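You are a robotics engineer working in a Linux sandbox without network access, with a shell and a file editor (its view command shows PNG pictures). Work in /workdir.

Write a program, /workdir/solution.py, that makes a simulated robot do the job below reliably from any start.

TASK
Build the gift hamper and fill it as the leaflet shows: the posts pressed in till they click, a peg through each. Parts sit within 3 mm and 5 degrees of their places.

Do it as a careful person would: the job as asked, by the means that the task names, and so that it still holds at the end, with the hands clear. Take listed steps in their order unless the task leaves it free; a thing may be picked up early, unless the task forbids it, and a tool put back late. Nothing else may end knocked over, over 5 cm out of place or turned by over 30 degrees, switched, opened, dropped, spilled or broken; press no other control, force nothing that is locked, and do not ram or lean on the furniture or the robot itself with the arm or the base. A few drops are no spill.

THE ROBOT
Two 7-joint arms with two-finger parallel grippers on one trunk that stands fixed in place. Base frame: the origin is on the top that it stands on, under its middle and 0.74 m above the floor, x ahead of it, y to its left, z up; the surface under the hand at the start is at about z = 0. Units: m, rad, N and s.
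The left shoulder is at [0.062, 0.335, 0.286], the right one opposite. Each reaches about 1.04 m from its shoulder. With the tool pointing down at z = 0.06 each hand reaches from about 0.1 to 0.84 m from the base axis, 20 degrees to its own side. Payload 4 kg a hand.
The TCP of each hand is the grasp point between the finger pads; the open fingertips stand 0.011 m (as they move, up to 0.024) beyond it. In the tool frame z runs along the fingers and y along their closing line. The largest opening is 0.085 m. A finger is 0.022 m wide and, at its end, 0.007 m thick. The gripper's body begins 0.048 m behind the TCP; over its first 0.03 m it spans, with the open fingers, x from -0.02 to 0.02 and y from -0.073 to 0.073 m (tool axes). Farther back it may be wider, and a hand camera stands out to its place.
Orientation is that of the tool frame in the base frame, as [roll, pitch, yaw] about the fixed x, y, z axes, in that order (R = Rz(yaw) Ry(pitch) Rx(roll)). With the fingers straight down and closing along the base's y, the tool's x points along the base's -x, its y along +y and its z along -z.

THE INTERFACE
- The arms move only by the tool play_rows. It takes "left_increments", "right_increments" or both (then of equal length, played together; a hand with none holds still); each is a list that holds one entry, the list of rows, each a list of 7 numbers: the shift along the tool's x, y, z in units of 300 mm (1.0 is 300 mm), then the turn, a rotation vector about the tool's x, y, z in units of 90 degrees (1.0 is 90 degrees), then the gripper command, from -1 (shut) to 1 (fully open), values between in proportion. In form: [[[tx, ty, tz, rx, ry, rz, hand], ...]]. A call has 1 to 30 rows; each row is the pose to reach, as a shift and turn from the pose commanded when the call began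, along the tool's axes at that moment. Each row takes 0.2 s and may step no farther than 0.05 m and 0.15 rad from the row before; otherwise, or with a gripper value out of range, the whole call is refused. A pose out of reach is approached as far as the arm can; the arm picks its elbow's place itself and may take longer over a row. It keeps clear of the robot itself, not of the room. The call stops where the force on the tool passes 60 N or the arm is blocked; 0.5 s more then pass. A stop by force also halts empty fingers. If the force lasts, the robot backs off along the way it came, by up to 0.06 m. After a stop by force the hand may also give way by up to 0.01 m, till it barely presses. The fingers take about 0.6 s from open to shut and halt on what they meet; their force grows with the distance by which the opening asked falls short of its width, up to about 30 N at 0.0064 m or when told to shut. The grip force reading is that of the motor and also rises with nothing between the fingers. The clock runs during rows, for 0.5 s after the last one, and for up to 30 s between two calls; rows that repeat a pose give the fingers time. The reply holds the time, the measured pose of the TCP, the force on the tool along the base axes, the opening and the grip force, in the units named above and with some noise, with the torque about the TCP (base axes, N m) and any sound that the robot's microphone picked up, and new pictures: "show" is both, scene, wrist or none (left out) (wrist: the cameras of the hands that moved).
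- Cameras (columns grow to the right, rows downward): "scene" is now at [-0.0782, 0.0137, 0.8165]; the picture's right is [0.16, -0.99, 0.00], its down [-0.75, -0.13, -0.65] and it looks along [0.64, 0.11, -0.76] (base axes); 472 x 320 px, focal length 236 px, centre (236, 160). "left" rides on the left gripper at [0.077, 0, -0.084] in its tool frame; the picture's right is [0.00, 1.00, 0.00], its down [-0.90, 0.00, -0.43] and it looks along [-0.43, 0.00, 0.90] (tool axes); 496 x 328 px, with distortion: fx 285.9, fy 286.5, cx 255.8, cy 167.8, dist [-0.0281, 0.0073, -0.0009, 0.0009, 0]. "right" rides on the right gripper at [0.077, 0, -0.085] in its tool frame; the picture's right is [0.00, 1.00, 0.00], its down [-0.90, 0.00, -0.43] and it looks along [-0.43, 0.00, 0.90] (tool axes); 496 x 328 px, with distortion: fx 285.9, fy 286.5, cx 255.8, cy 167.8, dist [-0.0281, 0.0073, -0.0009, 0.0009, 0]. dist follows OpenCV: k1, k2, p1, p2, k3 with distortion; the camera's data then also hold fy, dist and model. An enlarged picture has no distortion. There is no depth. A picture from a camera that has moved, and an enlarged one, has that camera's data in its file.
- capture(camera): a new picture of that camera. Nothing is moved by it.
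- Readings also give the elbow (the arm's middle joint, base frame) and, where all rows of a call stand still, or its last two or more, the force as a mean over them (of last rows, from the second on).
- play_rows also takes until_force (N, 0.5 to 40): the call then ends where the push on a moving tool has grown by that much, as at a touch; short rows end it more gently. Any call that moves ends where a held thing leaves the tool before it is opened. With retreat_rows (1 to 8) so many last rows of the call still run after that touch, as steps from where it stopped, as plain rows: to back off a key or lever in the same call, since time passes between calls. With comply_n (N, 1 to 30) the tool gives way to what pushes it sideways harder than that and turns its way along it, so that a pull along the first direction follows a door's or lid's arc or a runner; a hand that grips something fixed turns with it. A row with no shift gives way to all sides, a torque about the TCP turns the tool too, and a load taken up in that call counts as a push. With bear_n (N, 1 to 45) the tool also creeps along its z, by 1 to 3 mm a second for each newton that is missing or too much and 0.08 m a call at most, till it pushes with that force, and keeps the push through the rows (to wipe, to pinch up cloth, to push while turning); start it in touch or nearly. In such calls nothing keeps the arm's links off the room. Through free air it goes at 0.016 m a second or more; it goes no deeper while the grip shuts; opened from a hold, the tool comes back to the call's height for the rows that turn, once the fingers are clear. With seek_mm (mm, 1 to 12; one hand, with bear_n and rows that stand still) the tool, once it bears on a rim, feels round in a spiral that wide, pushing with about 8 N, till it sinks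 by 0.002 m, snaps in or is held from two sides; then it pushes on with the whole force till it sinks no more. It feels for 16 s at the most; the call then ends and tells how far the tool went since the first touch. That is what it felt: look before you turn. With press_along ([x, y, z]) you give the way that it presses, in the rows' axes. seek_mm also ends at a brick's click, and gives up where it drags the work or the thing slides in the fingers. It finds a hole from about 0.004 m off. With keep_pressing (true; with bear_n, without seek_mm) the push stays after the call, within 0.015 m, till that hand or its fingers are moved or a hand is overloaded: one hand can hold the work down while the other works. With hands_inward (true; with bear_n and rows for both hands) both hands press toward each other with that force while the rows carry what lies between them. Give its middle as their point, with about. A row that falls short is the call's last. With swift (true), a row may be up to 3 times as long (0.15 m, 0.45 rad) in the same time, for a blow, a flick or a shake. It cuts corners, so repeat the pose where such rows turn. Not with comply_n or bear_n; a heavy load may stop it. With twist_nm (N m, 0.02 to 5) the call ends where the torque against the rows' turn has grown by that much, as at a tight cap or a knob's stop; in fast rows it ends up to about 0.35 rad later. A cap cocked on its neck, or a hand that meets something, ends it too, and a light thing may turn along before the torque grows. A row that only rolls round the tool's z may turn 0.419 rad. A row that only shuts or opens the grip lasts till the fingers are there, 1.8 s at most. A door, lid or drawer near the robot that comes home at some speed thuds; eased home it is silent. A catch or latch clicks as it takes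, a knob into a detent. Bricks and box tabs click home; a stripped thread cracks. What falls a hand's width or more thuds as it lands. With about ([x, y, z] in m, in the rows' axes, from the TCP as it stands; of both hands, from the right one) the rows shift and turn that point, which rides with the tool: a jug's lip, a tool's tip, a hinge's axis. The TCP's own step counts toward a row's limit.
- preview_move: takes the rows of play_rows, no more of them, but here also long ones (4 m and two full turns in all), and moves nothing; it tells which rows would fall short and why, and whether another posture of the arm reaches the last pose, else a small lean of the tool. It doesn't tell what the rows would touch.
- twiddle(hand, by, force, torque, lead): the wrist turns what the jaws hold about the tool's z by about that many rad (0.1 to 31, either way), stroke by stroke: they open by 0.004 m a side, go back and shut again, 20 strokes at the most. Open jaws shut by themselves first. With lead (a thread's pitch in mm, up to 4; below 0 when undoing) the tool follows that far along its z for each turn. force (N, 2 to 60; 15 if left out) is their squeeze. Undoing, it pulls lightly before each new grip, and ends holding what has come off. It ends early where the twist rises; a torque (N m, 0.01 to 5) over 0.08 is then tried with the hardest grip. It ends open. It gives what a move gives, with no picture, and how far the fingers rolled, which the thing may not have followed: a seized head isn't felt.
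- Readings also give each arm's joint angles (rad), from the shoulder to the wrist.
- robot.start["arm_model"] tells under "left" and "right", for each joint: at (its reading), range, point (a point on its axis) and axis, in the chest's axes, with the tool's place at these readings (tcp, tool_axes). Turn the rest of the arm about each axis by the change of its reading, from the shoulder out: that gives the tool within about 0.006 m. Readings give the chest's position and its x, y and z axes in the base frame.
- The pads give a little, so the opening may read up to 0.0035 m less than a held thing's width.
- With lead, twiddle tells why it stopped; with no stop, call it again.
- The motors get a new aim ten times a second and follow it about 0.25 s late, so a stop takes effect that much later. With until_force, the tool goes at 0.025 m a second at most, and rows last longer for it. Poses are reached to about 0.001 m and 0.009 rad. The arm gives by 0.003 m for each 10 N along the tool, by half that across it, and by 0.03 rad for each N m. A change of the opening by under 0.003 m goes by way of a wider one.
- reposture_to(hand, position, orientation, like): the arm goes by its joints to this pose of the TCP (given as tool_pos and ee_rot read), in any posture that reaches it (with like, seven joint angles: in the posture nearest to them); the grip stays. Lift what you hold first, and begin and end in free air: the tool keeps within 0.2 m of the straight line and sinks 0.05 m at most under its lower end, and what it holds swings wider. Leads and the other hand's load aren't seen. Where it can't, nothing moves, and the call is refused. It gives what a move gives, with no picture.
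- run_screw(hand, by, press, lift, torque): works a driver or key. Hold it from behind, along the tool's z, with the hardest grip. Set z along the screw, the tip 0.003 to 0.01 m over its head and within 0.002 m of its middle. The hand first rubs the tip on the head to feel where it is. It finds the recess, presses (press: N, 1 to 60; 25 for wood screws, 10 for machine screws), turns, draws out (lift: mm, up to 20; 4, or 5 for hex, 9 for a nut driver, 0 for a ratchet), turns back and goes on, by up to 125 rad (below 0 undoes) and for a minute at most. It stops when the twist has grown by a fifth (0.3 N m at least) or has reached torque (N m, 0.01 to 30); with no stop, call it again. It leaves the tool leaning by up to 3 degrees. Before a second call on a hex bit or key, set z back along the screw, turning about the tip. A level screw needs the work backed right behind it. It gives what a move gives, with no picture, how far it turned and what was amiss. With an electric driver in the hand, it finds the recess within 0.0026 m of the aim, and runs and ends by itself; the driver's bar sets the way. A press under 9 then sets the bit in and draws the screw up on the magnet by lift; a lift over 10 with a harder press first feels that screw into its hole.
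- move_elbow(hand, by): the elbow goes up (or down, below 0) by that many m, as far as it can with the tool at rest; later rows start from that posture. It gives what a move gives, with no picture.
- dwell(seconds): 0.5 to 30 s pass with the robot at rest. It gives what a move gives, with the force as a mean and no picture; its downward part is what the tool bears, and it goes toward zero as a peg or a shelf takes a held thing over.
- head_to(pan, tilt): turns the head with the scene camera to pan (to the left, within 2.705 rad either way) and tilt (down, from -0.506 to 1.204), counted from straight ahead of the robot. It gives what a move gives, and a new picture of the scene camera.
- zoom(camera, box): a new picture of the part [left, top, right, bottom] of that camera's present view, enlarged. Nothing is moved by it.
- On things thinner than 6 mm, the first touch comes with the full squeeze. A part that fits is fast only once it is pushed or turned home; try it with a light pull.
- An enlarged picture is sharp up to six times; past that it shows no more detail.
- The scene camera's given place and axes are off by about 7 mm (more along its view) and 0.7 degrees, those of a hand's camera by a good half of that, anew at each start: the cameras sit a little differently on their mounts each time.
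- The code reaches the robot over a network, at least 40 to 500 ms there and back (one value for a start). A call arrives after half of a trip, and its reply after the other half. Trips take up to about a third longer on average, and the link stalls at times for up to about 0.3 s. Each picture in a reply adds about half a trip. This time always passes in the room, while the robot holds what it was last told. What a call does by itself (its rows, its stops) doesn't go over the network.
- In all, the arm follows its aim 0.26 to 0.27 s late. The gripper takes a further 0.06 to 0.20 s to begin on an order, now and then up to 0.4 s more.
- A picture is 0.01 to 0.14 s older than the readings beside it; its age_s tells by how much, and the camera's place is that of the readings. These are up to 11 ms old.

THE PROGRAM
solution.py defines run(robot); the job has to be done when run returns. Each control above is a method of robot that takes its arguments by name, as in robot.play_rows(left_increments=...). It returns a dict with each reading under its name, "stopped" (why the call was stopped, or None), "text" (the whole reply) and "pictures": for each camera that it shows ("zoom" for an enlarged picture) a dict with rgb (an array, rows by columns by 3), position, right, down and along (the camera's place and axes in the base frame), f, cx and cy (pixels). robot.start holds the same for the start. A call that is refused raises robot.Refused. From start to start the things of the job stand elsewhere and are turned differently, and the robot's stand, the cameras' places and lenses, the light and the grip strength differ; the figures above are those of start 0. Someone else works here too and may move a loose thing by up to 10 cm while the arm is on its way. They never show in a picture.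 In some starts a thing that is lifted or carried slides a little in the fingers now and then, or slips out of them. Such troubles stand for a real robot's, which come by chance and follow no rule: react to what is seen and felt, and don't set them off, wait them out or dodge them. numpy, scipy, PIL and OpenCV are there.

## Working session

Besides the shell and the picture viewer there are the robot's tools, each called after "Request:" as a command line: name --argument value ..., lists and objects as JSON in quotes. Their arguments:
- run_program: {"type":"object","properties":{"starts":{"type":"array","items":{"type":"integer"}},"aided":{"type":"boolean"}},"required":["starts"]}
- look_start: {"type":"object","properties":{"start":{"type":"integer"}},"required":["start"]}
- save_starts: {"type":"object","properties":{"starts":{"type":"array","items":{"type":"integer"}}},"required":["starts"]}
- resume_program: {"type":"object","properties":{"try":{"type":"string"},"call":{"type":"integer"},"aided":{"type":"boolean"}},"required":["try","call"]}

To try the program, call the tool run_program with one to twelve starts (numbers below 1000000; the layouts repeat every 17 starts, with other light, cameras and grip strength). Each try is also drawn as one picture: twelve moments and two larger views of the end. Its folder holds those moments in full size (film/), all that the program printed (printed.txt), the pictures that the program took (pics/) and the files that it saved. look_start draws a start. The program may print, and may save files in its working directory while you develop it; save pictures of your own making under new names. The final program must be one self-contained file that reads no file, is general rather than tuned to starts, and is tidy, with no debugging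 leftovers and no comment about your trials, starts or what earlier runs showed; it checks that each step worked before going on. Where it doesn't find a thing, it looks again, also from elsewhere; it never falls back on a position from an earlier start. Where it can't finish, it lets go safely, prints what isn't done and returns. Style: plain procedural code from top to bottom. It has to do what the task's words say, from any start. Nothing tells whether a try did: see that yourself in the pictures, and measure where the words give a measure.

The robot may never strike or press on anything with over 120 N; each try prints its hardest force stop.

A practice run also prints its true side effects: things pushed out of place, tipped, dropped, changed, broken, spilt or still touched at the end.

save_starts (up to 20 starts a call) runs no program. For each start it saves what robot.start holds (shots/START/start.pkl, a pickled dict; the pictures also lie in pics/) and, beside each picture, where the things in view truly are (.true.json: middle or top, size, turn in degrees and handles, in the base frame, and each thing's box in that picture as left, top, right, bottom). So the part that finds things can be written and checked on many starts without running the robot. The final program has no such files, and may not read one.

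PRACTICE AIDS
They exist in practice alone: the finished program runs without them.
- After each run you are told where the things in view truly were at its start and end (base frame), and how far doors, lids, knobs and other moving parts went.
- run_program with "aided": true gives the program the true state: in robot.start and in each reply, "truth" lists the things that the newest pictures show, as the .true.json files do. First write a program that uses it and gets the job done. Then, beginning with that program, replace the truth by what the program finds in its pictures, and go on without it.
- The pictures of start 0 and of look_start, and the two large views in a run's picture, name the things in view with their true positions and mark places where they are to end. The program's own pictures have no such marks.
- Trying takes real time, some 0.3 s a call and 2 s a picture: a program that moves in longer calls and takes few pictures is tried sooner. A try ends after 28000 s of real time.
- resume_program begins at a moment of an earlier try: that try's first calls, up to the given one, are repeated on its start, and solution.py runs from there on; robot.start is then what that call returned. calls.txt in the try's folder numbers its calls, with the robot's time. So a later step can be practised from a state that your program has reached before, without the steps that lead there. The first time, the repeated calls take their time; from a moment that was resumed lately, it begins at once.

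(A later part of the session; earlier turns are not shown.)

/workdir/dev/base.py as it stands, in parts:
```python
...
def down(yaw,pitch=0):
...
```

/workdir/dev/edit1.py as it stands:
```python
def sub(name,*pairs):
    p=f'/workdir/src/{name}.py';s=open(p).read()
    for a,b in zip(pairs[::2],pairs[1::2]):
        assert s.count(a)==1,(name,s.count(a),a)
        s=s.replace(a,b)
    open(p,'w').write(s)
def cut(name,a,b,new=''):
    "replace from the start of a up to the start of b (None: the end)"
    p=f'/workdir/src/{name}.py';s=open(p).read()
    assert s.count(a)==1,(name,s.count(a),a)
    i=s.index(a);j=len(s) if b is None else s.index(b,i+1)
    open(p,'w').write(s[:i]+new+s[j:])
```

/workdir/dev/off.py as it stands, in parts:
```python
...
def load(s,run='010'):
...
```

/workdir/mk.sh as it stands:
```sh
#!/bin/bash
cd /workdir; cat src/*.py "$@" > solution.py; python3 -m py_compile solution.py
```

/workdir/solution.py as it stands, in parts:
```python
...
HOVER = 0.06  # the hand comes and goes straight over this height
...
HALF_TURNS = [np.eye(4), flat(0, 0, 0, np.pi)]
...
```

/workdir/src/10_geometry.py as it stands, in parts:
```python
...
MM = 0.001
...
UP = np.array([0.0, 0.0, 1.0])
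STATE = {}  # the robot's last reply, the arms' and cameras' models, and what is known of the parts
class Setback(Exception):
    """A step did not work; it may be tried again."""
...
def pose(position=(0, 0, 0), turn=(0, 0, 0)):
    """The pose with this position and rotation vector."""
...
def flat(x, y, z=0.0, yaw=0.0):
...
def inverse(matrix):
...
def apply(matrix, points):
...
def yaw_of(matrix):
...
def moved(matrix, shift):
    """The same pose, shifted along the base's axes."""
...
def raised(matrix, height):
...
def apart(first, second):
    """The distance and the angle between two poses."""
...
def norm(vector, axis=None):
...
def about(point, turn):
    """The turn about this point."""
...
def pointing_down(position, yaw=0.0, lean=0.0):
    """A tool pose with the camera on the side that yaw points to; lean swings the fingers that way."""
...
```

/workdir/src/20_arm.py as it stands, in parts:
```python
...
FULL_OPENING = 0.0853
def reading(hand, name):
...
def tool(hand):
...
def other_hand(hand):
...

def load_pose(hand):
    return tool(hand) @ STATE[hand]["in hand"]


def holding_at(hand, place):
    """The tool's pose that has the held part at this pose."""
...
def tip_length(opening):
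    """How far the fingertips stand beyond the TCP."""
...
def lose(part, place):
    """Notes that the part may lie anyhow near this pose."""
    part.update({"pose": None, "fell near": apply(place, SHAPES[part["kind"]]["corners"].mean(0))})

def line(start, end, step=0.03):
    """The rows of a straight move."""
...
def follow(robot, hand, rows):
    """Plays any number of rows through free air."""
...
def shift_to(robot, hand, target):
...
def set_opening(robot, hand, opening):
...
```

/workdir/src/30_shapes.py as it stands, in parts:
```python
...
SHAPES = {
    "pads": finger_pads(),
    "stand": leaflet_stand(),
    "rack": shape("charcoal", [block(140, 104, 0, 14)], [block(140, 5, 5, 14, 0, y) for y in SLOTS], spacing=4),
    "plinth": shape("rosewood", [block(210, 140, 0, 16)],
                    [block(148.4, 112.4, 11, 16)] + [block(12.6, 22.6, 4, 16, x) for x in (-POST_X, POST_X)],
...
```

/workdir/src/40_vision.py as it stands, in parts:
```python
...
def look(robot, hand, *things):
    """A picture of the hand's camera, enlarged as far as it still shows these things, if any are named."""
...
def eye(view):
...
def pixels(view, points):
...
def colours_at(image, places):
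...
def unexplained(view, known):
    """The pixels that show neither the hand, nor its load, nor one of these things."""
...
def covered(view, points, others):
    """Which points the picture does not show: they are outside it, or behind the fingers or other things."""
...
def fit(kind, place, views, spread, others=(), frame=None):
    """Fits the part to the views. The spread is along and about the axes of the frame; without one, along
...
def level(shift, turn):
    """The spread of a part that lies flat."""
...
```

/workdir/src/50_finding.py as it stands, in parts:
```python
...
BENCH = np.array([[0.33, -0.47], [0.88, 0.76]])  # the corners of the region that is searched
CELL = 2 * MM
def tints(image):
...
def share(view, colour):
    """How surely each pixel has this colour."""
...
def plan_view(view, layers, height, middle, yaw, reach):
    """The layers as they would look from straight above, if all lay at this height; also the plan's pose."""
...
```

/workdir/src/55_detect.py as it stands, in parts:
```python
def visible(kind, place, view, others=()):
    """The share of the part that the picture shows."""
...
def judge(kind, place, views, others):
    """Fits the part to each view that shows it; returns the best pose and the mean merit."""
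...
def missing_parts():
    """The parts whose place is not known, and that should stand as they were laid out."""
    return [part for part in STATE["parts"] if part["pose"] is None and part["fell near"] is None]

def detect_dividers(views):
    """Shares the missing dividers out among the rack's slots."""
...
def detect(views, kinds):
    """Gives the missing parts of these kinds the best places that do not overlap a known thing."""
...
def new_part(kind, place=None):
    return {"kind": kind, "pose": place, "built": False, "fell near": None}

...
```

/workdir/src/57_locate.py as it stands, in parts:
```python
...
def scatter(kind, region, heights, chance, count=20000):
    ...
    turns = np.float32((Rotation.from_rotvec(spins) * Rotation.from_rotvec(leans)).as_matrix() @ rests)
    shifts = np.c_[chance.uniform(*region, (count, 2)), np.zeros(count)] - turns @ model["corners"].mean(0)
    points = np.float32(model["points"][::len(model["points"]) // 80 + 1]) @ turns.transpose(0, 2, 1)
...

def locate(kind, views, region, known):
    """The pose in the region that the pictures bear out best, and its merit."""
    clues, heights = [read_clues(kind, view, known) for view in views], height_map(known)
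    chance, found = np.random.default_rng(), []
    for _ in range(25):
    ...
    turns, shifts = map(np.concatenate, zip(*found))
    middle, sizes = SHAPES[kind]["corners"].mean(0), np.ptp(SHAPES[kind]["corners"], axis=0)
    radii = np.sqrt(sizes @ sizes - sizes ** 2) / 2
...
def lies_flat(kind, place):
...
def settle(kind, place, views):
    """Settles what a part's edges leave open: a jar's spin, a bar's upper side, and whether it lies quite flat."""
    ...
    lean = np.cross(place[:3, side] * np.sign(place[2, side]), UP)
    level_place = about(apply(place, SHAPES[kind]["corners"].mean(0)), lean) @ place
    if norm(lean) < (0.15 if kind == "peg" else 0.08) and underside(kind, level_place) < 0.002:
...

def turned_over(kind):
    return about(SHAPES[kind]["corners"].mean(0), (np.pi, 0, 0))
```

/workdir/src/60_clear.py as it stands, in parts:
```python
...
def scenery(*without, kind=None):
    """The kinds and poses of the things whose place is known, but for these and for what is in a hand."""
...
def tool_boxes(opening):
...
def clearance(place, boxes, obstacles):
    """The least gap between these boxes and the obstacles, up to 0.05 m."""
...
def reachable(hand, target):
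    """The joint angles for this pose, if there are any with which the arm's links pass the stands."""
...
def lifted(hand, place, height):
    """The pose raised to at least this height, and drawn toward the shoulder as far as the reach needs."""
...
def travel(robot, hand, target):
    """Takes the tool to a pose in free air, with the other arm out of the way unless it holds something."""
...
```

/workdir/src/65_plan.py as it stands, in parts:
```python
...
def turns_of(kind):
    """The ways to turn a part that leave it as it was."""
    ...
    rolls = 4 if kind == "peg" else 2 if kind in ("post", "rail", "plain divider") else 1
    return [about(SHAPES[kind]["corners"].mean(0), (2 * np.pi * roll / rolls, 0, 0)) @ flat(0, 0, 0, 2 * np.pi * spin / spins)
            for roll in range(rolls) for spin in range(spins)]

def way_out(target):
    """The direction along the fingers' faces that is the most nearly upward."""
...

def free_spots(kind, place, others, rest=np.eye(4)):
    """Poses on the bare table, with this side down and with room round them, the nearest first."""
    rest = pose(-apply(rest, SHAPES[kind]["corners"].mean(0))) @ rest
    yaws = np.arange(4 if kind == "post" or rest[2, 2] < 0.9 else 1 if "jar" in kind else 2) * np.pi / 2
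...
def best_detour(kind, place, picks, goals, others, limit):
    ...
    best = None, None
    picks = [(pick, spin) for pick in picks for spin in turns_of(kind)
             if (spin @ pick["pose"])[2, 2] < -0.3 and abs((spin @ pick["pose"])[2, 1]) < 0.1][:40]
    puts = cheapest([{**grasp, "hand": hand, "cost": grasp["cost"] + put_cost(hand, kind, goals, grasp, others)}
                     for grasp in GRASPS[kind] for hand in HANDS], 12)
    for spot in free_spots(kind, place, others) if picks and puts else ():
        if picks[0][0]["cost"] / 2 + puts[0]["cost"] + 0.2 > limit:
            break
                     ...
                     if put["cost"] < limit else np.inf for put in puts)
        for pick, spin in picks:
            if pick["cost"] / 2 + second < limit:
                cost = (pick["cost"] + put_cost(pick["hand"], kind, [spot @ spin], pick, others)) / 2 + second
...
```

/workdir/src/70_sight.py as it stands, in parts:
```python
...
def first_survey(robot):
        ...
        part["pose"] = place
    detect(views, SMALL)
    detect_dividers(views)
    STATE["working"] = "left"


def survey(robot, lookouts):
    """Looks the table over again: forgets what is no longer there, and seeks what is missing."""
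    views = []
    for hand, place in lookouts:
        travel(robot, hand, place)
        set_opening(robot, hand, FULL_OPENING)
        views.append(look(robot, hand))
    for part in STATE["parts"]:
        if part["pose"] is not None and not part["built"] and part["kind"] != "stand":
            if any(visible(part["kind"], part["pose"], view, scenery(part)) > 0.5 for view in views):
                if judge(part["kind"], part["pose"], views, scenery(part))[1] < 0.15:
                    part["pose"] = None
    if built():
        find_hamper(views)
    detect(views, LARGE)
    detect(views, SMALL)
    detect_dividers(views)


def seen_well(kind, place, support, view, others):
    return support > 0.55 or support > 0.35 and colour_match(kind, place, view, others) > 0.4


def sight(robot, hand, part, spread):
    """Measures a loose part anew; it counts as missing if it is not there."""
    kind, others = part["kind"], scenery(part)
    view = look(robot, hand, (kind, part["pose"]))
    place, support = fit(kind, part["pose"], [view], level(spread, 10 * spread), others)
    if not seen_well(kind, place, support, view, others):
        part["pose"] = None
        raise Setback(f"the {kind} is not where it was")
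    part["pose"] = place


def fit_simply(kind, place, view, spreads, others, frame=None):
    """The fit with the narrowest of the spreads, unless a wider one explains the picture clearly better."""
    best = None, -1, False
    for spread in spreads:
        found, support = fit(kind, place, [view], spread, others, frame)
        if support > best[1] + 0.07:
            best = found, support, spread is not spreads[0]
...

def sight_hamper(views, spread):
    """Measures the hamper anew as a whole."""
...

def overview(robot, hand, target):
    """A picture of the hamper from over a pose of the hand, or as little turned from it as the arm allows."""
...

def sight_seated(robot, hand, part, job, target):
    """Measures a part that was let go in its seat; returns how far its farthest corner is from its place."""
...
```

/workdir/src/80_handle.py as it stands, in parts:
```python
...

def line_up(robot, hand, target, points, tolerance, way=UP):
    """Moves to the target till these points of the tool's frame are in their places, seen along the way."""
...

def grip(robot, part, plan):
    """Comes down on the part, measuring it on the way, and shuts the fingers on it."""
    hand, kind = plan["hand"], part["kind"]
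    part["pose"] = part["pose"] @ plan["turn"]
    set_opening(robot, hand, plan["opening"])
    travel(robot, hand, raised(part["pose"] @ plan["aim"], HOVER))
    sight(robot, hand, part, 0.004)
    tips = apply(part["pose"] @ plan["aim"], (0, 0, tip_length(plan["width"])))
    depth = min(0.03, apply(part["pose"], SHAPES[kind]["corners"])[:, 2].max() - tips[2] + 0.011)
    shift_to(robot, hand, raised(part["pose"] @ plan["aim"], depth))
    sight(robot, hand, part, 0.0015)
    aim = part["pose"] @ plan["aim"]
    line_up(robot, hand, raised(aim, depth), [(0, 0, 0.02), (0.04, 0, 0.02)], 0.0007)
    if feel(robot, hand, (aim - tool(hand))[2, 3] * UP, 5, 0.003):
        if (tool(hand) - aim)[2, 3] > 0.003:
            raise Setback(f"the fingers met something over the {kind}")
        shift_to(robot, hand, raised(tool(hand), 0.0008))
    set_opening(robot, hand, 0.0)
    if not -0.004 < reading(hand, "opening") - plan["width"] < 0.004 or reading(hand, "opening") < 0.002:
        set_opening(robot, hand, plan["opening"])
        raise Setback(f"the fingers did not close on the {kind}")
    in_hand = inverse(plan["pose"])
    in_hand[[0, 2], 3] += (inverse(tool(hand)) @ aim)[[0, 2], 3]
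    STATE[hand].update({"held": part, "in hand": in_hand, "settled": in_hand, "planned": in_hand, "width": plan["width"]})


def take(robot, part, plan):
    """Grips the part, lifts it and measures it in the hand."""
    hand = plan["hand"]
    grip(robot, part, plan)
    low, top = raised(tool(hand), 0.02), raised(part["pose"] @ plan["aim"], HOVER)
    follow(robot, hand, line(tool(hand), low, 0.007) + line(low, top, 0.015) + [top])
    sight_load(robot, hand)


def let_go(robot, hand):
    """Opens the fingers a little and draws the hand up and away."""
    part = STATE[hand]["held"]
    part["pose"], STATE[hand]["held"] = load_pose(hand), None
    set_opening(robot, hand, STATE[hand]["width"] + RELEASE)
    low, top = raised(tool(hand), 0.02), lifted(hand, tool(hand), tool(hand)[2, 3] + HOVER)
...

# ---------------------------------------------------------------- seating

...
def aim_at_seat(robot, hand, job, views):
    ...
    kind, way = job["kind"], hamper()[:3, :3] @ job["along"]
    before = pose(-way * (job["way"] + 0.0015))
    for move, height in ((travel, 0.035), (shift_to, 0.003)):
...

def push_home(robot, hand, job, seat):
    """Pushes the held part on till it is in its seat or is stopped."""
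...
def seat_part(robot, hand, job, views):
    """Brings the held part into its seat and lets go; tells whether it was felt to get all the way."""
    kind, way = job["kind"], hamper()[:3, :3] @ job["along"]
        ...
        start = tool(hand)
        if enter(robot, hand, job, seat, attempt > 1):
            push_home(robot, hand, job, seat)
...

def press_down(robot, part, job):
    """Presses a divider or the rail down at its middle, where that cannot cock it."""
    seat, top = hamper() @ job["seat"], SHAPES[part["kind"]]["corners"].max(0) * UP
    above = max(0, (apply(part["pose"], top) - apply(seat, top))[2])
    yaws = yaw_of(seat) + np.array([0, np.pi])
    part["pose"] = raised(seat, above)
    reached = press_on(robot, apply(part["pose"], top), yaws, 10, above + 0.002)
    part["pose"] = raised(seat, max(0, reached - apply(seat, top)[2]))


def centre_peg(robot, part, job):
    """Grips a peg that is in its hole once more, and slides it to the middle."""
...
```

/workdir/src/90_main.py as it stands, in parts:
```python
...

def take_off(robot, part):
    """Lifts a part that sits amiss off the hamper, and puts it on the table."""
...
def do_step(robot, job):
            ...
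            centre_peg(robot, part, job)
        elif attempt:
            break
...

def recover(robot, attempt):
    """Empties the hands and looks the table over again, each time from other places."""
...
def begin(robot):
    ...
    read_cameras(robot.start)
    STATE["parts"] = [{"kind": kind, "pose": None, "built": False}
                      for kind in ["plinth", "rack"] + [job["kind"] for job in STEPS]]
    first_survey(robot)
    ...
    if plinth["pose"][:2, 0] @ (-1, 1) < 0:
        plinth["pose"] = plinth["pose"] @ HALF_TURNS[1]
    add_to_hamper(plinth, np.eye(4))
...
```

```bash
cd /workdir; cat > /tmp/e.py <<'E'
exec(open('/workdir/dev/edit1.py').read())
sub('65_plan','''    picks = [(pick, spin) for pick in picks for spin in turns_of(kind)
             if (spin @ pick["pose"])[2, 2] < -0.3 and abs((spin @ pick["pose"])[2, 1]) < 0.1][:40]
''','''    picks = [pick for pick in picks if any(from_above(spin @ pick["pose"]) for spin in turns_of(kind))][:16]
''','picks[0][0]["cost"] / 2','picks[0]["cost"] / 2',
'''        for pick, spin in picks:
            if pick["cost"] / 2 + second < limit:''','''        for pick, spin in itertools.product(picks, turns_of(kind)):
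            if pick["cost"] / 2 + second < limit and from_above(spin @ pick["pose"]):''',
'''def way_out(target):''','''def from_above(target):
    """Whether the fingers point down well enough, and close level, to set a part down."""
    return target[2, 2] < -0.3 and abs(target[2, 1]) < 0.15


def way_out(target):''',
'''def free_spots(''','''def is_bare(kind, place):
    """Whether the last survey showed nothing strange under and round a part at this pose."""
    bare, frame = STATE["bare"]
    bounds = apply(inverse(frame) @ place, SHAPES[kind]["corners"])
    low, high = np.int32([bounds.min(0) - 0.03, bounds.max(0) + 0.03] / np.float64(CELL))
    return bare[low[1]:high[1], low[0]:high[0]].mean() > 0.97


def free_spots(''')
sub('70_sight','''    detect(views, SMALL)
    detect_dividers(views)
    STATE["working"] = "left"
''','''    detect(views, SMALL)
    detect_dividers(views)
    map_bare_table(views)
    STATE["working"] = "left"


def map_bare_table(views):
    """Notes where the table shows only its mat or things that are known."""
    layers = [np.maximum(share(view, "mat"), 1 - unexplained({**view, "blockers": []}, scenery())) for view in views]
    plans, frames = zip(*(plan_view(view, layer, 0, BENCH.mean(0), 0, 0.65) for view, layer in zip(views, layers)))
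    STATE["bare"] = np.max(plans, 0) > 0.4, frames[0]
''')
cut('70_sight','def survey(','def seen_well','''def survey(robot, lookouts):
    """Looks the table over again: forgets what is no longer there, and seeks what is missing."""
    views = []
    for hand, place in lookouts:
        travel(robot, hand, place)
        set_opening(robot, hand, FULL_OPENING)
        views.append(look(robot, hand))
    for part in STATE["parts"]:
        if part["pose"] is not None and not part["built"] and part["kind"] != "stand":
            kind, place, others = part["kind"], part["pose"], scenery(part)
            if not lies_flat(kind, place):
                lose(part, place)
            elif any(visible(kind, place, view, others) > 0.5 for view in views):
                place, merit = judge(kind, place, views, others)
                part["pose"] = place if merit > 0.2 else None
    if built():
        find_hamper(views)
    detect(views, LARGE)
    detect(views, SMALL)
    detect_dividers(views)
    for part in STATE["parts"] if built() else ():
        if part["pose"] is None:
            hunt(robot, part, views)
    map_bare_table(views)


def vantages(hand, point, distance):
    """The poses that the hand can take to see the point from above and from round about."""
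    way = point - STATE[hand]["points"][1]
    found = []
    for lean, sway in ((0.45, 0), (0.8, 0.35), (0.1, 0), (0.7, -0.45), (0.3, 0.45), (1.0, 0), (0.4, -0.3), (0.65, 0)):
        turn = pointing_down((0, 0, 0), 0.5 * np.arctan2(way[1], way[0]), lean) @ pose(turn=(sway, 0, 0))
        camera = turn @ STATE[hand]["mount"]
        place = moved(turn, point - distance * camera[:3, 2] - camera[:3, 3])
        if reachable(hand, place) is not None and clearance(place, tool_boxes(FULL_OPENING), scenery()) > 0.025:
            found.append(place)
    return found


def look_round(robot, point, distance, count, *things):
    """Pictures of the point from several sides; those that show the hamper are made to agree on it."""
    options = [(hand, vantages(hand, point, distance + more)[:count])
               for more in (0, 0.05) for hand in (STATE["working"], other_hand(STATE["working"]))]
    hand, places = max(options, key=lambda option: len(option[1]))
    views = []
    for place in places:
        travel(robot, hand, place)
        set_opening(robot, hand, FULL_OPENING)
        views.append(look(robot, hand, *things))
    if len(views) < 2:
        raise Setback("no arm can look there")
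    for number, view in enumerate(view for view in views if visible("hamper", hamper(), view) > 0.6):
        place, support = fit_hamper([view], 0.002)
        if support > 0.5 and number:
            view["tool"] = hamper() @ inverse(place) @ view["tool"]
        elif support > 0.5:
            put_hamper(place)
    return views


def hunt(robot, part, views):
    """Seeks a part that may lie anyhow: where the survey's pictures hint at it, and where it was lost."""
    kind, least = part["kind"], 0.1
    guess, merit = locate(kind, views, BENCH, scenery())
    spots = [apply(guess, SHAPES[kind]["corners"].mean(0))] * bool(merit > 0.04)
    if part["fell near"] is not None:
        lost_at = part["fell near"] * (1, 1, 0.5)
        spots += [lost_at] * all(norm((spot - lost_at)[:2]) > 0.06 for spot in spots)
    for spot in spots:
        close = look_round(robot, spot, 0.27, 4)
        place, merit = locate(kind, close, spot[:2] + [[-0.12], [0.12]], scenery(part))
        place, support = fit(kind, place, close, (0.001, 0.001, 0.001, 0.015, 0.015, 0.015), scenery(part))
        if merit > least and support > 0.4:
            part["pose"], least = settle(kind, place, close), merit
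        if least > 0.25:
            break


''')
cut('70_sight','def sight(','def fit_simply','''def sight(robot, hand, part, spread):
    """Measures a loose part anew; it counts as missing if it is not there."""
    kind, place, others = part["kind"], part["pose"], scenery(part)
    view = look(robot, hand, (kind, place))
    free = 0 if lies_flat(kind, place) else np.array((0, 0, 0.001, 0.015, 0.015, 0))
    place, support = fit(kind, place, [view], np.add(level(spread, 10 * spread), free), others)
    if not seen_well(kind, place, support, view, others):
        part["pose"] = None
        raise Setback(f"the {kind} is not where it was")
    part["pose"] = place


''')
cut('70_sight','def sight_hamper(','def overview','''def fit_hamper(views, spread):
    return fit("hamper", level_hamper(), views, (spread, spread, 0.0005, 0.002, 0.002, 6 * spread), scenery(*built(*OUTSIDE)))


def sight_hamper(views, spread):
    """Measures the hamper anew as a whole."""
    place, support = fit_hamper(views, spread)
    if support < 0.55:
        raise Setback("the hamper is not where it was")
    put_hamper(place)


''')
cut('70_sight','def sight_seated(',None,'''def miss_of(part, job):
    """How far the part's farthest corner is from its place; a part that looks alike when turned is turned to suit."""
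    seat, bounds = hamper() @ job["seat"], SHAPES[part["kind"]]["corners"]
    part["pose"] = min((part["pose"] @ turn for turn in turns_of(part["kind"])), key=lambda place: apart(place, seat)[1])
    if "jar" in part["kind"]:
        bounds = bounds * UP
    return norm(apply(part["pose"], bounds) - apply(seat, bounds), 1).max()


def sight_seated(robot, part, job):
    """Measures, from two sides, a part that was let go in its seat."""
    kind, bounds = part["kind"], SHAPES[part["kind"]]["corners"]
    middle = apply(hamper() @ job["seat"], bounds.mean(0))
    views = look_round(robot, middle, 0.24, 2, ("hamper", hamper()), (kind, part["pose"]))
    sight_hamper(views, 0.001)
    seat, others = hamper() @ job["seat"], scenery(part)
    place, support = fit(kind, seat, views, (0.0015, 0.0015, 0.0003, 0.002, 0.002, 0.01), others)
    for start in seat, part["pose"]:
        amiss, backing = fit(kind, start, views[::-1], (0.002, 0.002, 0.003, 0.03, 0.03, 0.02), others)
        if backing > support + 0.07 and (apply(amiss, bounds) - apply(seat, bounds))[:, 2].min() > -0.0015:
            place, support = amiss, backing
    if not seen_well(kind, place, support, views[0], others):
        lose(part, part["pose"])
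        raise Setback(f"the {kind} is not seen in its place")
    part["pose"] = place
''')
# ---- handling
cut('80_handle','def load_pose','def line_up')
cut('80_handle','def grip(','# ---------------------------------------------------------------- seating','''def grip(robot, part, plan):
    """Comes up to the part, measuring it on the way, and shuts the fingers on it."""
    hand, kind = plan["hand"], part["kind"]
    part["pose"] = part["pose"] @ plan["turn"]
    aim = part["pose"] @ plan["aim"]
    out = -aim[:3, 2] if STATE[other_hand(hand)]["held"] else way_out(aim)
    tips = apply(aim, (0, 0, tip_length(plan["width"])))
    depth = min(0.03, ((apply(part["pose"], SHAPES[kind]["corners"]) - tips) @ out).max() + 0.011)
    set_opening(robot, hand, plan["opening"])
    travel(robot, hand, moved(aim, HOVER * out))
    sight(robot, hand, part, 0.004)
    shift_to(robot, hand, moved(part["pose"] @ plan["aim"], depth * out))
    sight(robot, hand, part, 0.0015)
    aim = part["pose"] @ plan["aim"]
    line_up(robot, hand, moved(aim, depth * out), [(0, 0, 0.02), (0.04, 0, 0.02)], 0.0007, out)
    if feel(robot, hand, (aim - tool(hand))[:3, 3] @ out * out, 5, 0.003):
        if (tool(hand) - aim)[:3, 3] @ out > 0.003:
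            give_up_grip(robot, part, plan, out, f"the fingers met something before the {kind}")
        shift_to(robot, hand, moved(tool(hand), 0.0008 * out))
    set_opening(robot, hand, 0.0)
    if not -0.004 < reading(hand, "opening") - plan["width"] < 0.004 or reading(hand, "opening") < 0.002:
        give_up_grip(robot, part, plan, out, f"the fingers did not close on the {kind}")
    in_hand = inverse(plan["pose"])
    in_hand[[0, 2], 3] += (inverse(tool(hand)) @ aim)[[0, 2], 3]
    STATE[hand].update({"held": part, "in hand": in_hand, "settled": in_hand, "planned": in_hand, "width": plan["width"]})


def give_up_grip(robot, part, plan, out, reason):
    """Opens the fingers and draws them back; the part may not lie as it seemed to."""
    set_opening(robot, plan["hand"], plan["opening"])
    shift_to(robot, plan["hand"], moved(part["pose"] @ plan["aim"], HOVER * out))
    lose(part, part["pose"])
    raise Setback(reason)


def take(robot, part, plan):
    """Grips the part, lifts it and measures it in the hand."""
    hand = plan["hand"]
    grip(robot, part, plan)
    low, top = raised(tool(hand), 0.02), lifted(hand, tool(hand), tool(hand)[2, 3] + HOVER)
    follow(robot, hand, line(tool(hand), low, 0.007) + line(low, top, 0.015) + [top])
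    sight_load(robot, hand)


def hand_over(robot, giver, place, plan):
    """Holds the part at this place in the air for the other hand, which takes it over by its plan."""
    part = STATE[giver]["held"]
    travel(robot, giver, holding_at(giver, place))
    sight_load(robot, giver)
    part["pose"] = load_pose(giver)
    grip(robot, part, plan)
    STATE[giver]["held"], STATE["working"] = None, giver
    set_opening(robot, giver, STATE[giver]["width"] + SPARE)
    shift_to(robot, giver, tool(giver) @ pose((0, 0, -HOVER)))
    sight_load(robot, plan["hand"])


def let_go(robot, hand):
    """Opens the fingers a little and draws the hand up and away."""
    part = STATE[hand]["held"]
    part["pose"], STATE[hand]["held"] = load_pose(hand), None
    set_opening(robot, hand, STATE[hand]["width"] + RELEASE)
    low, top = raised(tool(hand), 0.02), lifted(hand, tool(hand), tool(hand)[2, 3] + HOVER)
    follow(robot, hand, line(tool(hand), low, 0.01) + line(low, top, 0.02))


def set_down(robot, hand, spot):
    """Puts the held part down on the table."""
    part = STATE[hand]["held"]
    travel(robot, hand, raised(holding_at(hand, spot), 0.04))
    try:
        sight_load(robot, hand)
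        height = 0.011
    except Setback:
        height = 0.04
    shift_to(robot, hand, raised(holding_at(hand, spot), height))
    feel(robot, hand, -(height + 0.004) * UP, 3, 0.0015)
    let_go(robot, hand)
    part["pose"] = moved(spot, (part["pose"] - spot)[:3, 3] * (1, 1, 0))


def put_aside(robot, hand):
    """Sets the held part down on a free spot: upright, if the hand's hold allows that."""
    kind, others = STATE[hand]["held"]["kind"], scenery()
    grasp = {"pose": inverse(STATE[hand]["in hand"]), "width": STATE[hand]["width"]}
    for rest in RESTS:
        turns = [turn for turn in turns_of(kind) if from_above(rest @ turn @ grasp["pose"])]
        for spot, turn in itertools.product(free_spots(kind, load_pose(hand), others, rest) if turns else (), turns):
            if put_cost(hand, kind, [raised(spot @ turn, 0.002)], grasp, others) < 1.5:
                return set_down(robot, hand, spot @ turn)
    raise Setback(f"there is no room to put the {kind} down")


''')
sub('80_handle','''    before = pose(-way * (job["way"] + 0.0015))''','''    before = pose(-way * (job["way"] + (0.007 if "divider" in kind else 0.0015)))''',
'''def push_home(''','''def square_up(robot, hand, job, seat):
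    """Presses a divider on the rim beside its grooves, which levels it in the fingers and tells its height."""
    shift_to(robot, hand, moved(tool(hand), 0.008 * seat[:3, 1]))
    if not feel(robot, hand, -0.014 * UP, 7, 0.0007):
        raise Setback("the divider did not meet the rim")
    place = load_pose(hand)
    on_rim = flat(*place[:2, 3], seat[2, 3] + job["way"], yaw_of(place))
    STATE[hand]["in hand"] = STATE[hand]["settled"] = inverse(tool(hand)) @ on_rim
    shift_to(robot, hand, raised(tool(hand), 0.002))


def thread(robot, hand, job, seat):
    """Tries a divider on its grooves, too lightly to swing it in the fingers, till both its ends go in freely."""
    square_up(robot, hand, job, seat)
    points = apply(STATE[hand]["in hand"], SHAPES[job["kind"]]["corners"])
    for x, y, yaw in ((0, 0, 0), (0, 0, 0), (-0.5, 0, 0), (0.5, 0, 0), (0, -0.5, 0), (0, 0.5, 0), (0, 0, -7), (0, 0, 7)):
        line_up(robot, hand, holding_at(hand, seat @ flat(x * MM, y * MM, job["way"] + 0.001, yaw / 1000)), points, 0.0003)
        feel(robot, hand, (job["way"] - way_left(hand, job, seat) - 0.003) * UP, 1.5, 0.0003)
        if way_left(hand, job, seat) < job["way"] - 0.002:
            return True
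    return False


def push_home(''',
'''        if enter(robot, hand, job, seat, attempt > 1):''','''        if thread(robot, hand, job, seat) if "divider" in kind else enter(robot, hand, job, seat, attempt > 1):''',
'''    """Brings the held part into its seat and lets go; tells whether it was felt to get all the way."""''',
'''    """Brings the held part into its seat and lets go; tells whether it was felt to get all the way."""''')
cut('80_handle','def press_down(','def centre_peg','''def press_down(robot, part, job):
    """Presses a divider or the rail down, toward the end that is higher."""
    seat, slope = hamper() @ job["seat"], part["pose"][2, 0]
    point = SHAPES[part["kind"]]["corners"].max(0) * UP + (np.clip(slope * 0.8, -0.035, 0.035), 0, 0)
    above = max(0, (apply(part["pose"], point) - apply(seat, point))[2])
    part["pose"] = raised(seat, above)
    reached = press_on(robot, apply(part["pose"], point), yaw_of(seat) + np.array([0, np.pi]), 10, above + 0.002)
    part["pose"] = raised(seat, max(0, reached - apply(seat, point)[2]))


''')
# ---- main
cut('90_main','def take_off','def recover','''def on_table(part):
    return lies_flat(part["kind"], part["pose"])


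def choose(robot, job):
    """A part for the step and the plan to take it by. If that helps, it is first set down elsewhere on the table;
    if it lies so that no hand can set it upright, it goes from hand to hand for that."""
    kind, goals = job["kind"], goals_of(job)
    sways = (0, 0.04, -0.04, 0.08, -0.08) if "divider" in kind else (0,)
    for attempt in range(3):
        parts = [part for part in loose(kind) if not on_table(part)] or loose(kind)
        if not parts:
            raise Setback(f"no {kind} was found")
        plans = [(part, best_plan(kind, part["pose"], goals, scenery(part), sways)) for part in parts]
        part, plan = min(plans, key=lambda option: option[1]["cost"] if option[1] else 99 + option[0]["pose"][0, 3])
        if plan and (plan["cost"] < (4 if "divider" in kind else 2) or attempt):
            return part, plan
        picks = all_picks(kind, part["pose"], scenery(part))
        spot, pick = best_detour(kind, part["pose"], picks, goals, scenery(part), plan["cost"] - 1 if plan else 20)
        if pick:
            take(robot, part, pick)
            set_down(robot, pick["hand"], spot)
        elif plan:
            return part, plan
        else:
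            turn_upright(robot, part, picks)
    raise Setback(f"no way was found to bring the {kind} to its place")


def turn_upright(robot, part, picks):
    """Takes the part up, passes it to the other hand, and sets it upright on the table."""
    exchange = best_exchange(part["kind"], picks, scenery(part))
    if exchange is None:
        raise Setback(f"no way was found to take the {part['kind']}")
    pick, place, plan = exchange
    take(robot, part, pick)
    hand_over(robot, pick["hand"], place, plan)
    put_aside(robot, plan["hand"])


def in_place(part, job):
    return miss_of(part, job) < (0.0018 if job["kind"] == "peg" else 0.004 if "bar" in job["kind"] else 0.003)


def part_way_in(part, job):
    """Whether the part is in its place, or has entered it and needs only to be pushed on."""
    if in_place(part, job):
        return True
    bounds = SHAPES[part["kind"]]["corners"]
    offsets = apply(inverse(hamper()) @ part["pose"], bounds) - apply(job["seat"], bounds)
    return (any(word in part["kind"] for word in ("divider", "post", "rail", "peg"))
            and norm(np.cross(offsets, job["along"]), 1).max() < 0.004
            and np.abs(offsets @ job["along"]).max() < job["way"] - 0.001)


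def fetch_and_seat(robot, job):
    """Brings a part into the step's seat; returns it, and whether it was felt to get all the way."""
    part, plan = choose(robot, job)
    views = [overview(robot, plan["hand"], goals_of(job)[0] @ plan["pose"])]
    sight_hamper(views, 0.003)
    take(robot, part, plan)
    STATE["clicked"] = False
    return part, seat_part(robot, plan["hand"], job, views)


def do_step(robot, job):
    """Seats the step's part, and checks that it sits in its place."""
    kind = job["kind"]
    there = [part for part in loose(kind) if part_way_in(part, job) and not part.pop("stuck", False)]
    part, home = (there[0], in_place(there[0], job)) if there else fetch_and_seat(robot, job)
    for attempt in range(4):
        if not home and ("divider" in kind or kind == "rail"):
            press_down(robot, part, job)
        elif attempt and kind == "peg":
            centre_peg(robot, part, job)
        elif attempt and kind != "post":
            break
        sight_seated(robot, part, job)
        if not part_way_in(part, job):
            break
        if kind == "post":
            click_home(robot, part, job)
        home = kind == "post" or in_place(part, job)
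        if home:
            return add_to_hamper(part, job["seat"])
    part["stuck"] = kind != "peg"
    raise Setback(f"the {kind} does not sit in its place")


''')
sub('90_main','''    STATE["parts"] = [{"kind": kind, "pose": None, "built": False}
                      for kind in ["plinth", "rack"] + [job["kind"] for job in STEPS]]''','''    STATE["parts"] = [new_part(kind) for kind in ["plinth", "rack"] + [job["kind"] for job in STEPS]]''',
'''def on_table(part):
    return lies_flat(part["kind"], part["pose"])


''','','if not on_table(part)]','if not lies_flat(kind, part["pose"])]')
E
python3 /tmp/e.py; ./mk.sh; python3 dev/names.py
```

```text
undefined HALF_TURNS in begin
unused ['run']
```

```bash
cd /workdir; export OMP_NUM_THREADS=1 OPENBLAS_NUM_THREADS=1; cat > /tmp/e.py <<'E'
exec(open('/workdir/dev/edit1.py').read())
sub('90_main','plinth["pose"] @ HALF_TURNS[1]','plinth["pose"] @ flat(0, 0, 0, np.pi)',
'''    STATE["clicked"] = False
    return part, seat_part''','''    return part, seat_part''',
'''    kind = job["kind"]
    there =''','''    kind, STATE["clicked"] = job["kind"], False
    there =''','elif attempt and kind != "post":','elif attempt:')
sub('20_arm','''    part.update({"pose": None, "fell near": apply(place, SHAPES[part["kind"]]["corners"].mean(0))})''','''    part.update({"pose": None, "lost at": place})''')
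sub('55_detect','part["fell near"] is None]','part["lost at"] is None]','"built": False, "fell near": None}','"built": False, "lost at": None, "doubted": False}')
sub('70_sight','''        part["pose"] = None
        raise Setback(f"the {kind} is not where it was")''','''        if part["doubted"] or not lies_flat(kind, part["pose"]):
            lose(part, part["pose"])
        part.update(pose=None, doubted=True)
        raise Setback(f"the {kind} is not where it was")''','place if merit > 0.2 else None','place if merit > 0.15 else None')
cut('70_sight','def hunt(','def seen_well','''def hunt(robot, part, views):
    """Seeks a part that may lie anyhow: where the survey's pictures hint at it, and where it was lost."""
    kind, least = part["kind"], 0.1
    hints = [] if part["lost at"] is None else [part["lost at"]]
    guess, merit = locate(kind, views, BENCH, scenery(), hints)
    spots = [middle_of(kind, guess)] * bool(merit > 0.04)
    for lost_at in [middle_of(kind, hint) * (1, 1, 0.5) for hint in hints]:
        spots += [lost_at] * all(norm((spot - lost_at)[:2]) > 0.06 for spot in spots)
    for spot in spots:
        close = look_round(robot, spot, 0.27, 4)
        place, merit = locate(kind, close, spot[:2] + [[-0.12], [0.12]], scenery(part), hints + [guess])
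        place, support = fit(kind, place, close, (0.001, 0.001, 0.001, 0.015, 0.015, 0.015), scenery(part))
        if merit > least and support > 0.4:
            part["pose"], least = settle(kind, place, close), merit
        if least > 0.25:
            break


''')
sub('57_locate','def locate(kind, views, region, known):\n    """The pose in the region that the pictures bear out best, and its merit."""',
'def locate(kind, views, region, known, hints):\n    """The pose in the region, or near one of the hints, that the pictures bear out best, and its merit."""',
'chance, found = np.random.default_rng(), []','chance, found = np.random.default_rng(), [(hint[None, :3, :3], hint[None, :3, 3]) for hint in 8 * hints]',
'middle, sizes = SHAPES[kind]["corners"].mean(0), np','middle, sizes = middle_of(kind), np',
'about(apply(place, SHAPES[kind]["corners"].mean(0)), lean)','about(middle_of(kind, place), lean)',
'about(SHAPES[kind]["corners"].mean(0), (np.pi','about(middle_of(kind), (np.pi',
'turns @ model["corners"].mean(0)','turns @ middle_of(kind)')
sub('65_plan','about(SHAPES[kind]["corners"].mean(0), (2','about(middle_of(kind), (2','pose(-apply(rest, SHAPES[kind]["corners"].mean(0)))','pose(-middle_of(kind, rest))')
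sub('70_sight','''    middle = apply(hamper() @ job["seat"], bounds.mean(0))
''','''    middle = middle_of(kind, hamper() @ job["seat"])
''')
cut('57_locate','def turned_over',None)
s=open('/workdir/src/57_locate.py').read().rstrip()+'\n';open('/workdir/src/57_locate.py','w').write(s)
open('/workdir/src/30_shapes.py','a').write('''

def middle_of(kind, place=np.eye(4)):
    return apply(place, SHAPES[kind]["corners"].mean(0))


def turned_over(kind):
    return about(middle_of(kind), (np.pi, 0, 0))
''')
E
python3 /tmp/e.py; ./mk.sh; python3 dev/names.py; cat > dev/t16.py <<'E'
exec(open('/workdir/dev/off.py').read())
for run in ('017_start14','017_start4','017_start12','017_start13'):
    D=pickle.load(open(f'/workdir/runs/{run}/log.pkl','rb'));STATE.update(D['state'])
    for kind in ('dark jar','pale jar'):
        T=[]
        for f in [f for f in D['fits'] if f['kind']==kind][:2]:
            v={**D['views'][f['views'][0]]};v['image']=v['image'].astype(np.float32);t=tints(v['image'])-STATE[v['camera']]['mat']
            a=np.linspace(0,2*np.pi,40);pts=apply(f['pose'],np.concatenate([np.c_[r*np.cos(a),r*np.sin(a),a*0+z] for r,z in ((24.2,10),(24.2,20),(23,29))])*MM)
            pts=pts[~covered(v,pts,[(kind,f['pose'])])]
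            T+=list(colours_at(t.astype(np.float32),pixels(v,pts)[None])[0])
        print(run,kind,np.percentile(T,(25,50,75),axis=0).round(2).tolist())
E
python3 dev/t16.py
```

```text
unused ['run']
017_start14 dark jar [[0.27, -0.33, -0.61], [0.41, -0.19, -0.46], [0.62, -0.08, -0.28]]
017_start14 pale jar [[0.24, -0.79, -0.27], [0.36, -0.51, -0.18], [0.42, -0.25, 0.01]]
017_start4 dark jar [[0.27, -0.36, -0.7], [0.43, -0.19, -0.53], [0.64, -0.09, -0.34]]
017_start4 pale jar [[0.22, -0.8, -0.32], [0.32, -0.44, -0.18], [0.41, -0.05, -0.01]]
017_start12 dark jar [[0.21, -0.31, -0.43], [0.31, -0.1, -0.27], [0.58, -0.01, -0.11]]
017_start12 pale jar [[0.22, -0.74, -0.2], [0.29, -0.33, -0.13], [0.39, -0.01, 0.08]]
017_start13 dark jar [[0.22, -0.35, -0.42], [0.41, -0.18, -0.29], [0.62, -0.02, -0.14]]
017_start13 pale jar [[0.3, -0.87, -0.22], [0.38, -0.6, -0.11], [0.44, -0.36, -0.02]]
```

```bash
cd /workdir && ls && wc -l src/*.py && cat mk.sh && cat dev/tail.py
```

```text
__pycache__
acc.pkl
dev
mk.sh
mont.py
pics
runs
shots
solution.py
src
start0
tr.py
    90 src/10_geometry.py
   159 src/20_arm.py
   158 src/30_shapes.py
   270 src/40_vision.py
    82 src/50_finding.py
   104 src/55_detect.py
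   173 src/57_locate.py
   122 src/60_clear.py
   258 src/65_plan.py
    38 src/68_steps.py
   275 src/70_sight.py
   266 src/80_handle.py
   156 src/90_main.py
  2151 total
#!/bin/bash
cd /workdir; cat src/*.py "$@" > solution.py; python3 -m py_compile solution.py


# ================= development instrumentation
import pickle, traceback, time as _time
np.set_printoptions(suppress=True, linewidth=220)
_LOG = open("log.txt", "w"); _FITS = []; _N = [0]; _VIEWS = {}; _SNAP = {}; _CALLS = []
def L(*a): print(*a, file=_LOG, flush=True)
def V6(d): return f"{(d[:3,3]*1000).round(2)} {(turn_of(d)*1000).round(1)}"
class _Proxy:
    def __init__(s, r): s.r = r; s.start = r.start; s.Refused = r.Refused
    def __getattr__(s, name):
        def f(**k):
            h = k.get("hand") or k.get("camera") or ("left" if "left_increments" in k else "right")
            try: r = getattr(s.r, name)(**k)
            except s.r.Refused as e:
                L("   REFUSED", name, e); raise
            _N[0] += 1
            if name in ("zoom", "capture"): L(f"   #{_N[0]} {name} {h} {k.get('box')}"); return r
            rows = k.get(h + "_increments", [[]])[0]
            extra = [l for l in r["text"].split("\n") if l and not l.startswith(("left_", "right_", "chest", "head", "time", "left joints", "right joints"))]
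            extra = [l.replace("the force on the tool changed by as much as was asked; the commanded pose now lies on the row's line, as far along as the tool got", "UF") for l in extra]
            _CALLS.append((name, k, {a: b for a, b in r.items() if a not in ("pictures", "text")}))
            opts = {a: (np.round(b, 2).tolist()) for a, b in k.items() if "incre" not in a and a not in ("hand", "like", "position", "orientation", "show")}
            if h in HANDS:
              L(f"   #{_N[0]} t={r['time']:.0f} {h[0]} n={len(rows)}", opts or "", (np.array(r[h+'_tool_pos'])*1000).round(1), "F", r[h+"_force"], "T", r[h+"_ft_torque"], f"o={r[h+'_opening']*1000:.1f}/{r[h+'_grasp_force']:.0f} j3={r[h+'_joint angles'][2]:.2f}", *extra)
            return r
        return f
_look = look
def look(robot, hand, *things):
    v = _look(robot, hand, *things); v["n"] = _N[0]
    _VIEWS[v["n"]] = {k: (x.astype(np.uint8) if k == "image" else x) for k, x in v.items()}
    return v
_fit = fit; _QUIET = [0]
def fit(kind, place, views, spread, others=(), frame=None):
    p, su = _fit(kind, place, views, spread, others, frame)
    if not _QUIET[0] and "n" in views[0]:
        cm = colour_match(kind, p, views[0], list(others)) if "colour" in SHAPES[kind] else 1
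        L(f"  fit[{len(_FITS)}] {kind} v{[v['n'] for v in views]} su={su:.2f} col={cm:.2f} d={V6(inverse(place) @ p)} at {(p[:3,3]*1000).round(1)}")
        _FITS.append(dict(kind=kind, start=place, pose=p, views=[v["n"] for v in views], blockers=[v["blockers"] for v in views], others=list(others), spread=spread, frame=frame, shape=SHAPES[kind] if kind == "hamper" else None))
    return p, su
def _quiet(f):
    def g(*a, **k):
        _QUIET[0] += 1
        try: return f(*a, **k)
        finally: _QUIET[0] -= 1
    return g
detect, detect_dividers, fit_mounts, seat_camera, judge, find_hamper = map(_quiet, (detect, detect_dividers, fit_mounts, seat_camera, judge, find_hamper))
def _traced(f):
    def g(*a, **k):
        L(" >", f.__name__, *[x["kind"] for x in a if isinstance(x, dict) and "kind" in x],
          *[f"{x['hand']} cost={x['cost']:.1f} open={x['opening']*1000:.0f} grasp={V6(x['pose'])}" for x in a if isinstance(x, dict) and "aim" in x])
        try: return f(*a, **k)
        except Setback as e:
            L(" ! SETBACK in", f.__name__, e); raise
    return g
for _n in ("take", "seat_part", "set_down", "let_go", "survey", "recover", "enter", "push_home", "aim_at_seat", "press_down", "centre_peg", "press_on", "take_off", "put_aside", "choose", "overview", "click_home", "withdraw"):
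    if _n in globals(): globals()[_n] = _traced(globals()[_n])
_line_up = line_up
def line_up(robot, hand, target, *a):
    _line_up(robot, hand, target, *a)
    L("  lined up", V6(inverse(target) @ tool(hand)))
_sight_seated = sight_seated
def sight_seated(robot, hand, part, job, target):
    m = _sight_seated(robot, hand, part, job, target)
    L(f" SEATED {part['kind']} miss={m*1000:.1f}", V6(inverse(hamper() @ job["seat"]) @ part["pose"])); return m
_sight_load = sight_load
def sight_load(robot, hand):
    b = STATE[hand]["in hand"]; v = _sight_load(robot, hand)
    L(f" LOAD moved {apart(b, STATE[hand]['in hand'])[0]*1000:.1f}mm {apart(b, STATE[hand]['in hand'])[1]*1000:.0f}mrad", V6(inverse(b) @ STATE[hand]["in hand"])); return v
_survey = survey
def survey(robot, lookouts):
    L("  missing before", [p["kind"] for p in missing_parts()])
    _survey(robot, lookouts)
    L("  missing after", [p["kind"] for p in missing_parts()])
_do_step = do_step
def do_step(robot, job):
    n = [j is job for j in ALL_STEPS].index(True)
    L(f"STEP {n} {job['kind']} call {_N[0]} cpu {_time.process_time():.0f}")
    _SNAP.setdefault(n, (_N[0], pickle.dumps({k: v for k, v in STATE.items() if k != "reply"})))
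    return _do_step(robot, job)
ALL_STEPS = list(STEPS)
_run = run
def run(robot):
    robot = _Proxy(robot)
    try:
        dev_run(robot) if "dev_run" in globals() else _run(robot)
    except Exception:
        L(traceback.format_exc()); print(traceback.format_exc()[-100:])
    L("END call", _N[0], "cpu", _time.process_time())
    pickle.dump(dict(calls=_CALLS, fits=_FITS, views=_VIEWS, snap=_SNAP, state={k: v for k, v in STATE.items() if k != "reply"}), open("log.pkl", "wb"))
```

```bash
cd /workdir && cat src/0*.py src/1*.py
```

```text
"""Builds the gift hamper of the leaflet and fills it.

Every part is found in the wrist cameras' pictures by fitting the edges of its shape, is gripped,
measured again in the hand, set into its place by sight and feel, and checked there.
Poses are 4 x 4 matrices in the base frame, in metres; the parts' drawings are in millimetres.
"""
import itertools

import cv2
import numpy as np
from scipy.optimize import linear_sum_assignment
from scipy.spatial.transform import Rotation

MM = 0.001
HANDS = ("left", "right")
UP = np.array([0.0, 0.0, 1.0])
STATE = {}  # the robot's last reply, the arms' and cameras' models, and what is known of the parts


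class Setback(Exception):
    """A step did not work; it may be tried again."""


# ---------------------------------------------------------------- poses

def pose(position=(0, 0, 0), turn=(0, 0, 0)):
    """The pose with this position and rotation vector."""
    matrix = np.eye(4)
    matrix[:3, :3] = cv2.Rodrigues(np.array(turn, float))[0]
    matrix[:3, 3] = position
    return matrix


def flat(x, y, z=0.0, yaw=0.0):
    return pose((x, y, z), (0, 0, yaw))


def inverse(matrix):
    return np.linalg.inv(matrix)


def apply(matrix, points):
    return np.asarray(points) @ matrix[:3, :3].T + matrix[:3, 3]


def turn_of(matrix):
    return Rotation.from_matrix(matrix[:3, :3]).as_rotvec()


def yaw_of(matrix):
    return np.arctan2(matrix[1, 0], matrix[0, 0])


def moved(matrix, shift):
    """The same pose, shifted along the base's axes."""
    return pose(shift) @ matrix


def raised(matrix, height):
    return moved(matrix, height * UP)


def apart(first, second):
    """The distance and the angle between two poses."""
    return norm(first[:3, 3] - second[:3, 3]), norm(turn_of(inverse(first) @ second))


def between(start, end, part):
    """The pose this part of the way from the start to the end."""
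    return moved(start @ pose(turn=part * turn_of(inverse(start) @ end)), part * (end - start)[:3, 3])


def norm(vector, axis=None):
    return np.linalg.norm(vector, axis=axis)


def unit(vector):
    return vector / norm(vector)


def about(point, turn):
    """The turn about this point."""
    return pose(point, turn) @ pose(-np.asarray(point))


def pointing_down(position, yaw=0.0, lean=0.0):
    """A tool pose with the camera on the side that yaw points to; lean swings the fingers that way."""
    return flat(*position, yaw) @ pose(turn=(0, -lean, 0)) @ np.diag([1.0, -1.0, -1.0, 1.0])

cat: 'src/0*.py': No such file or directory
```

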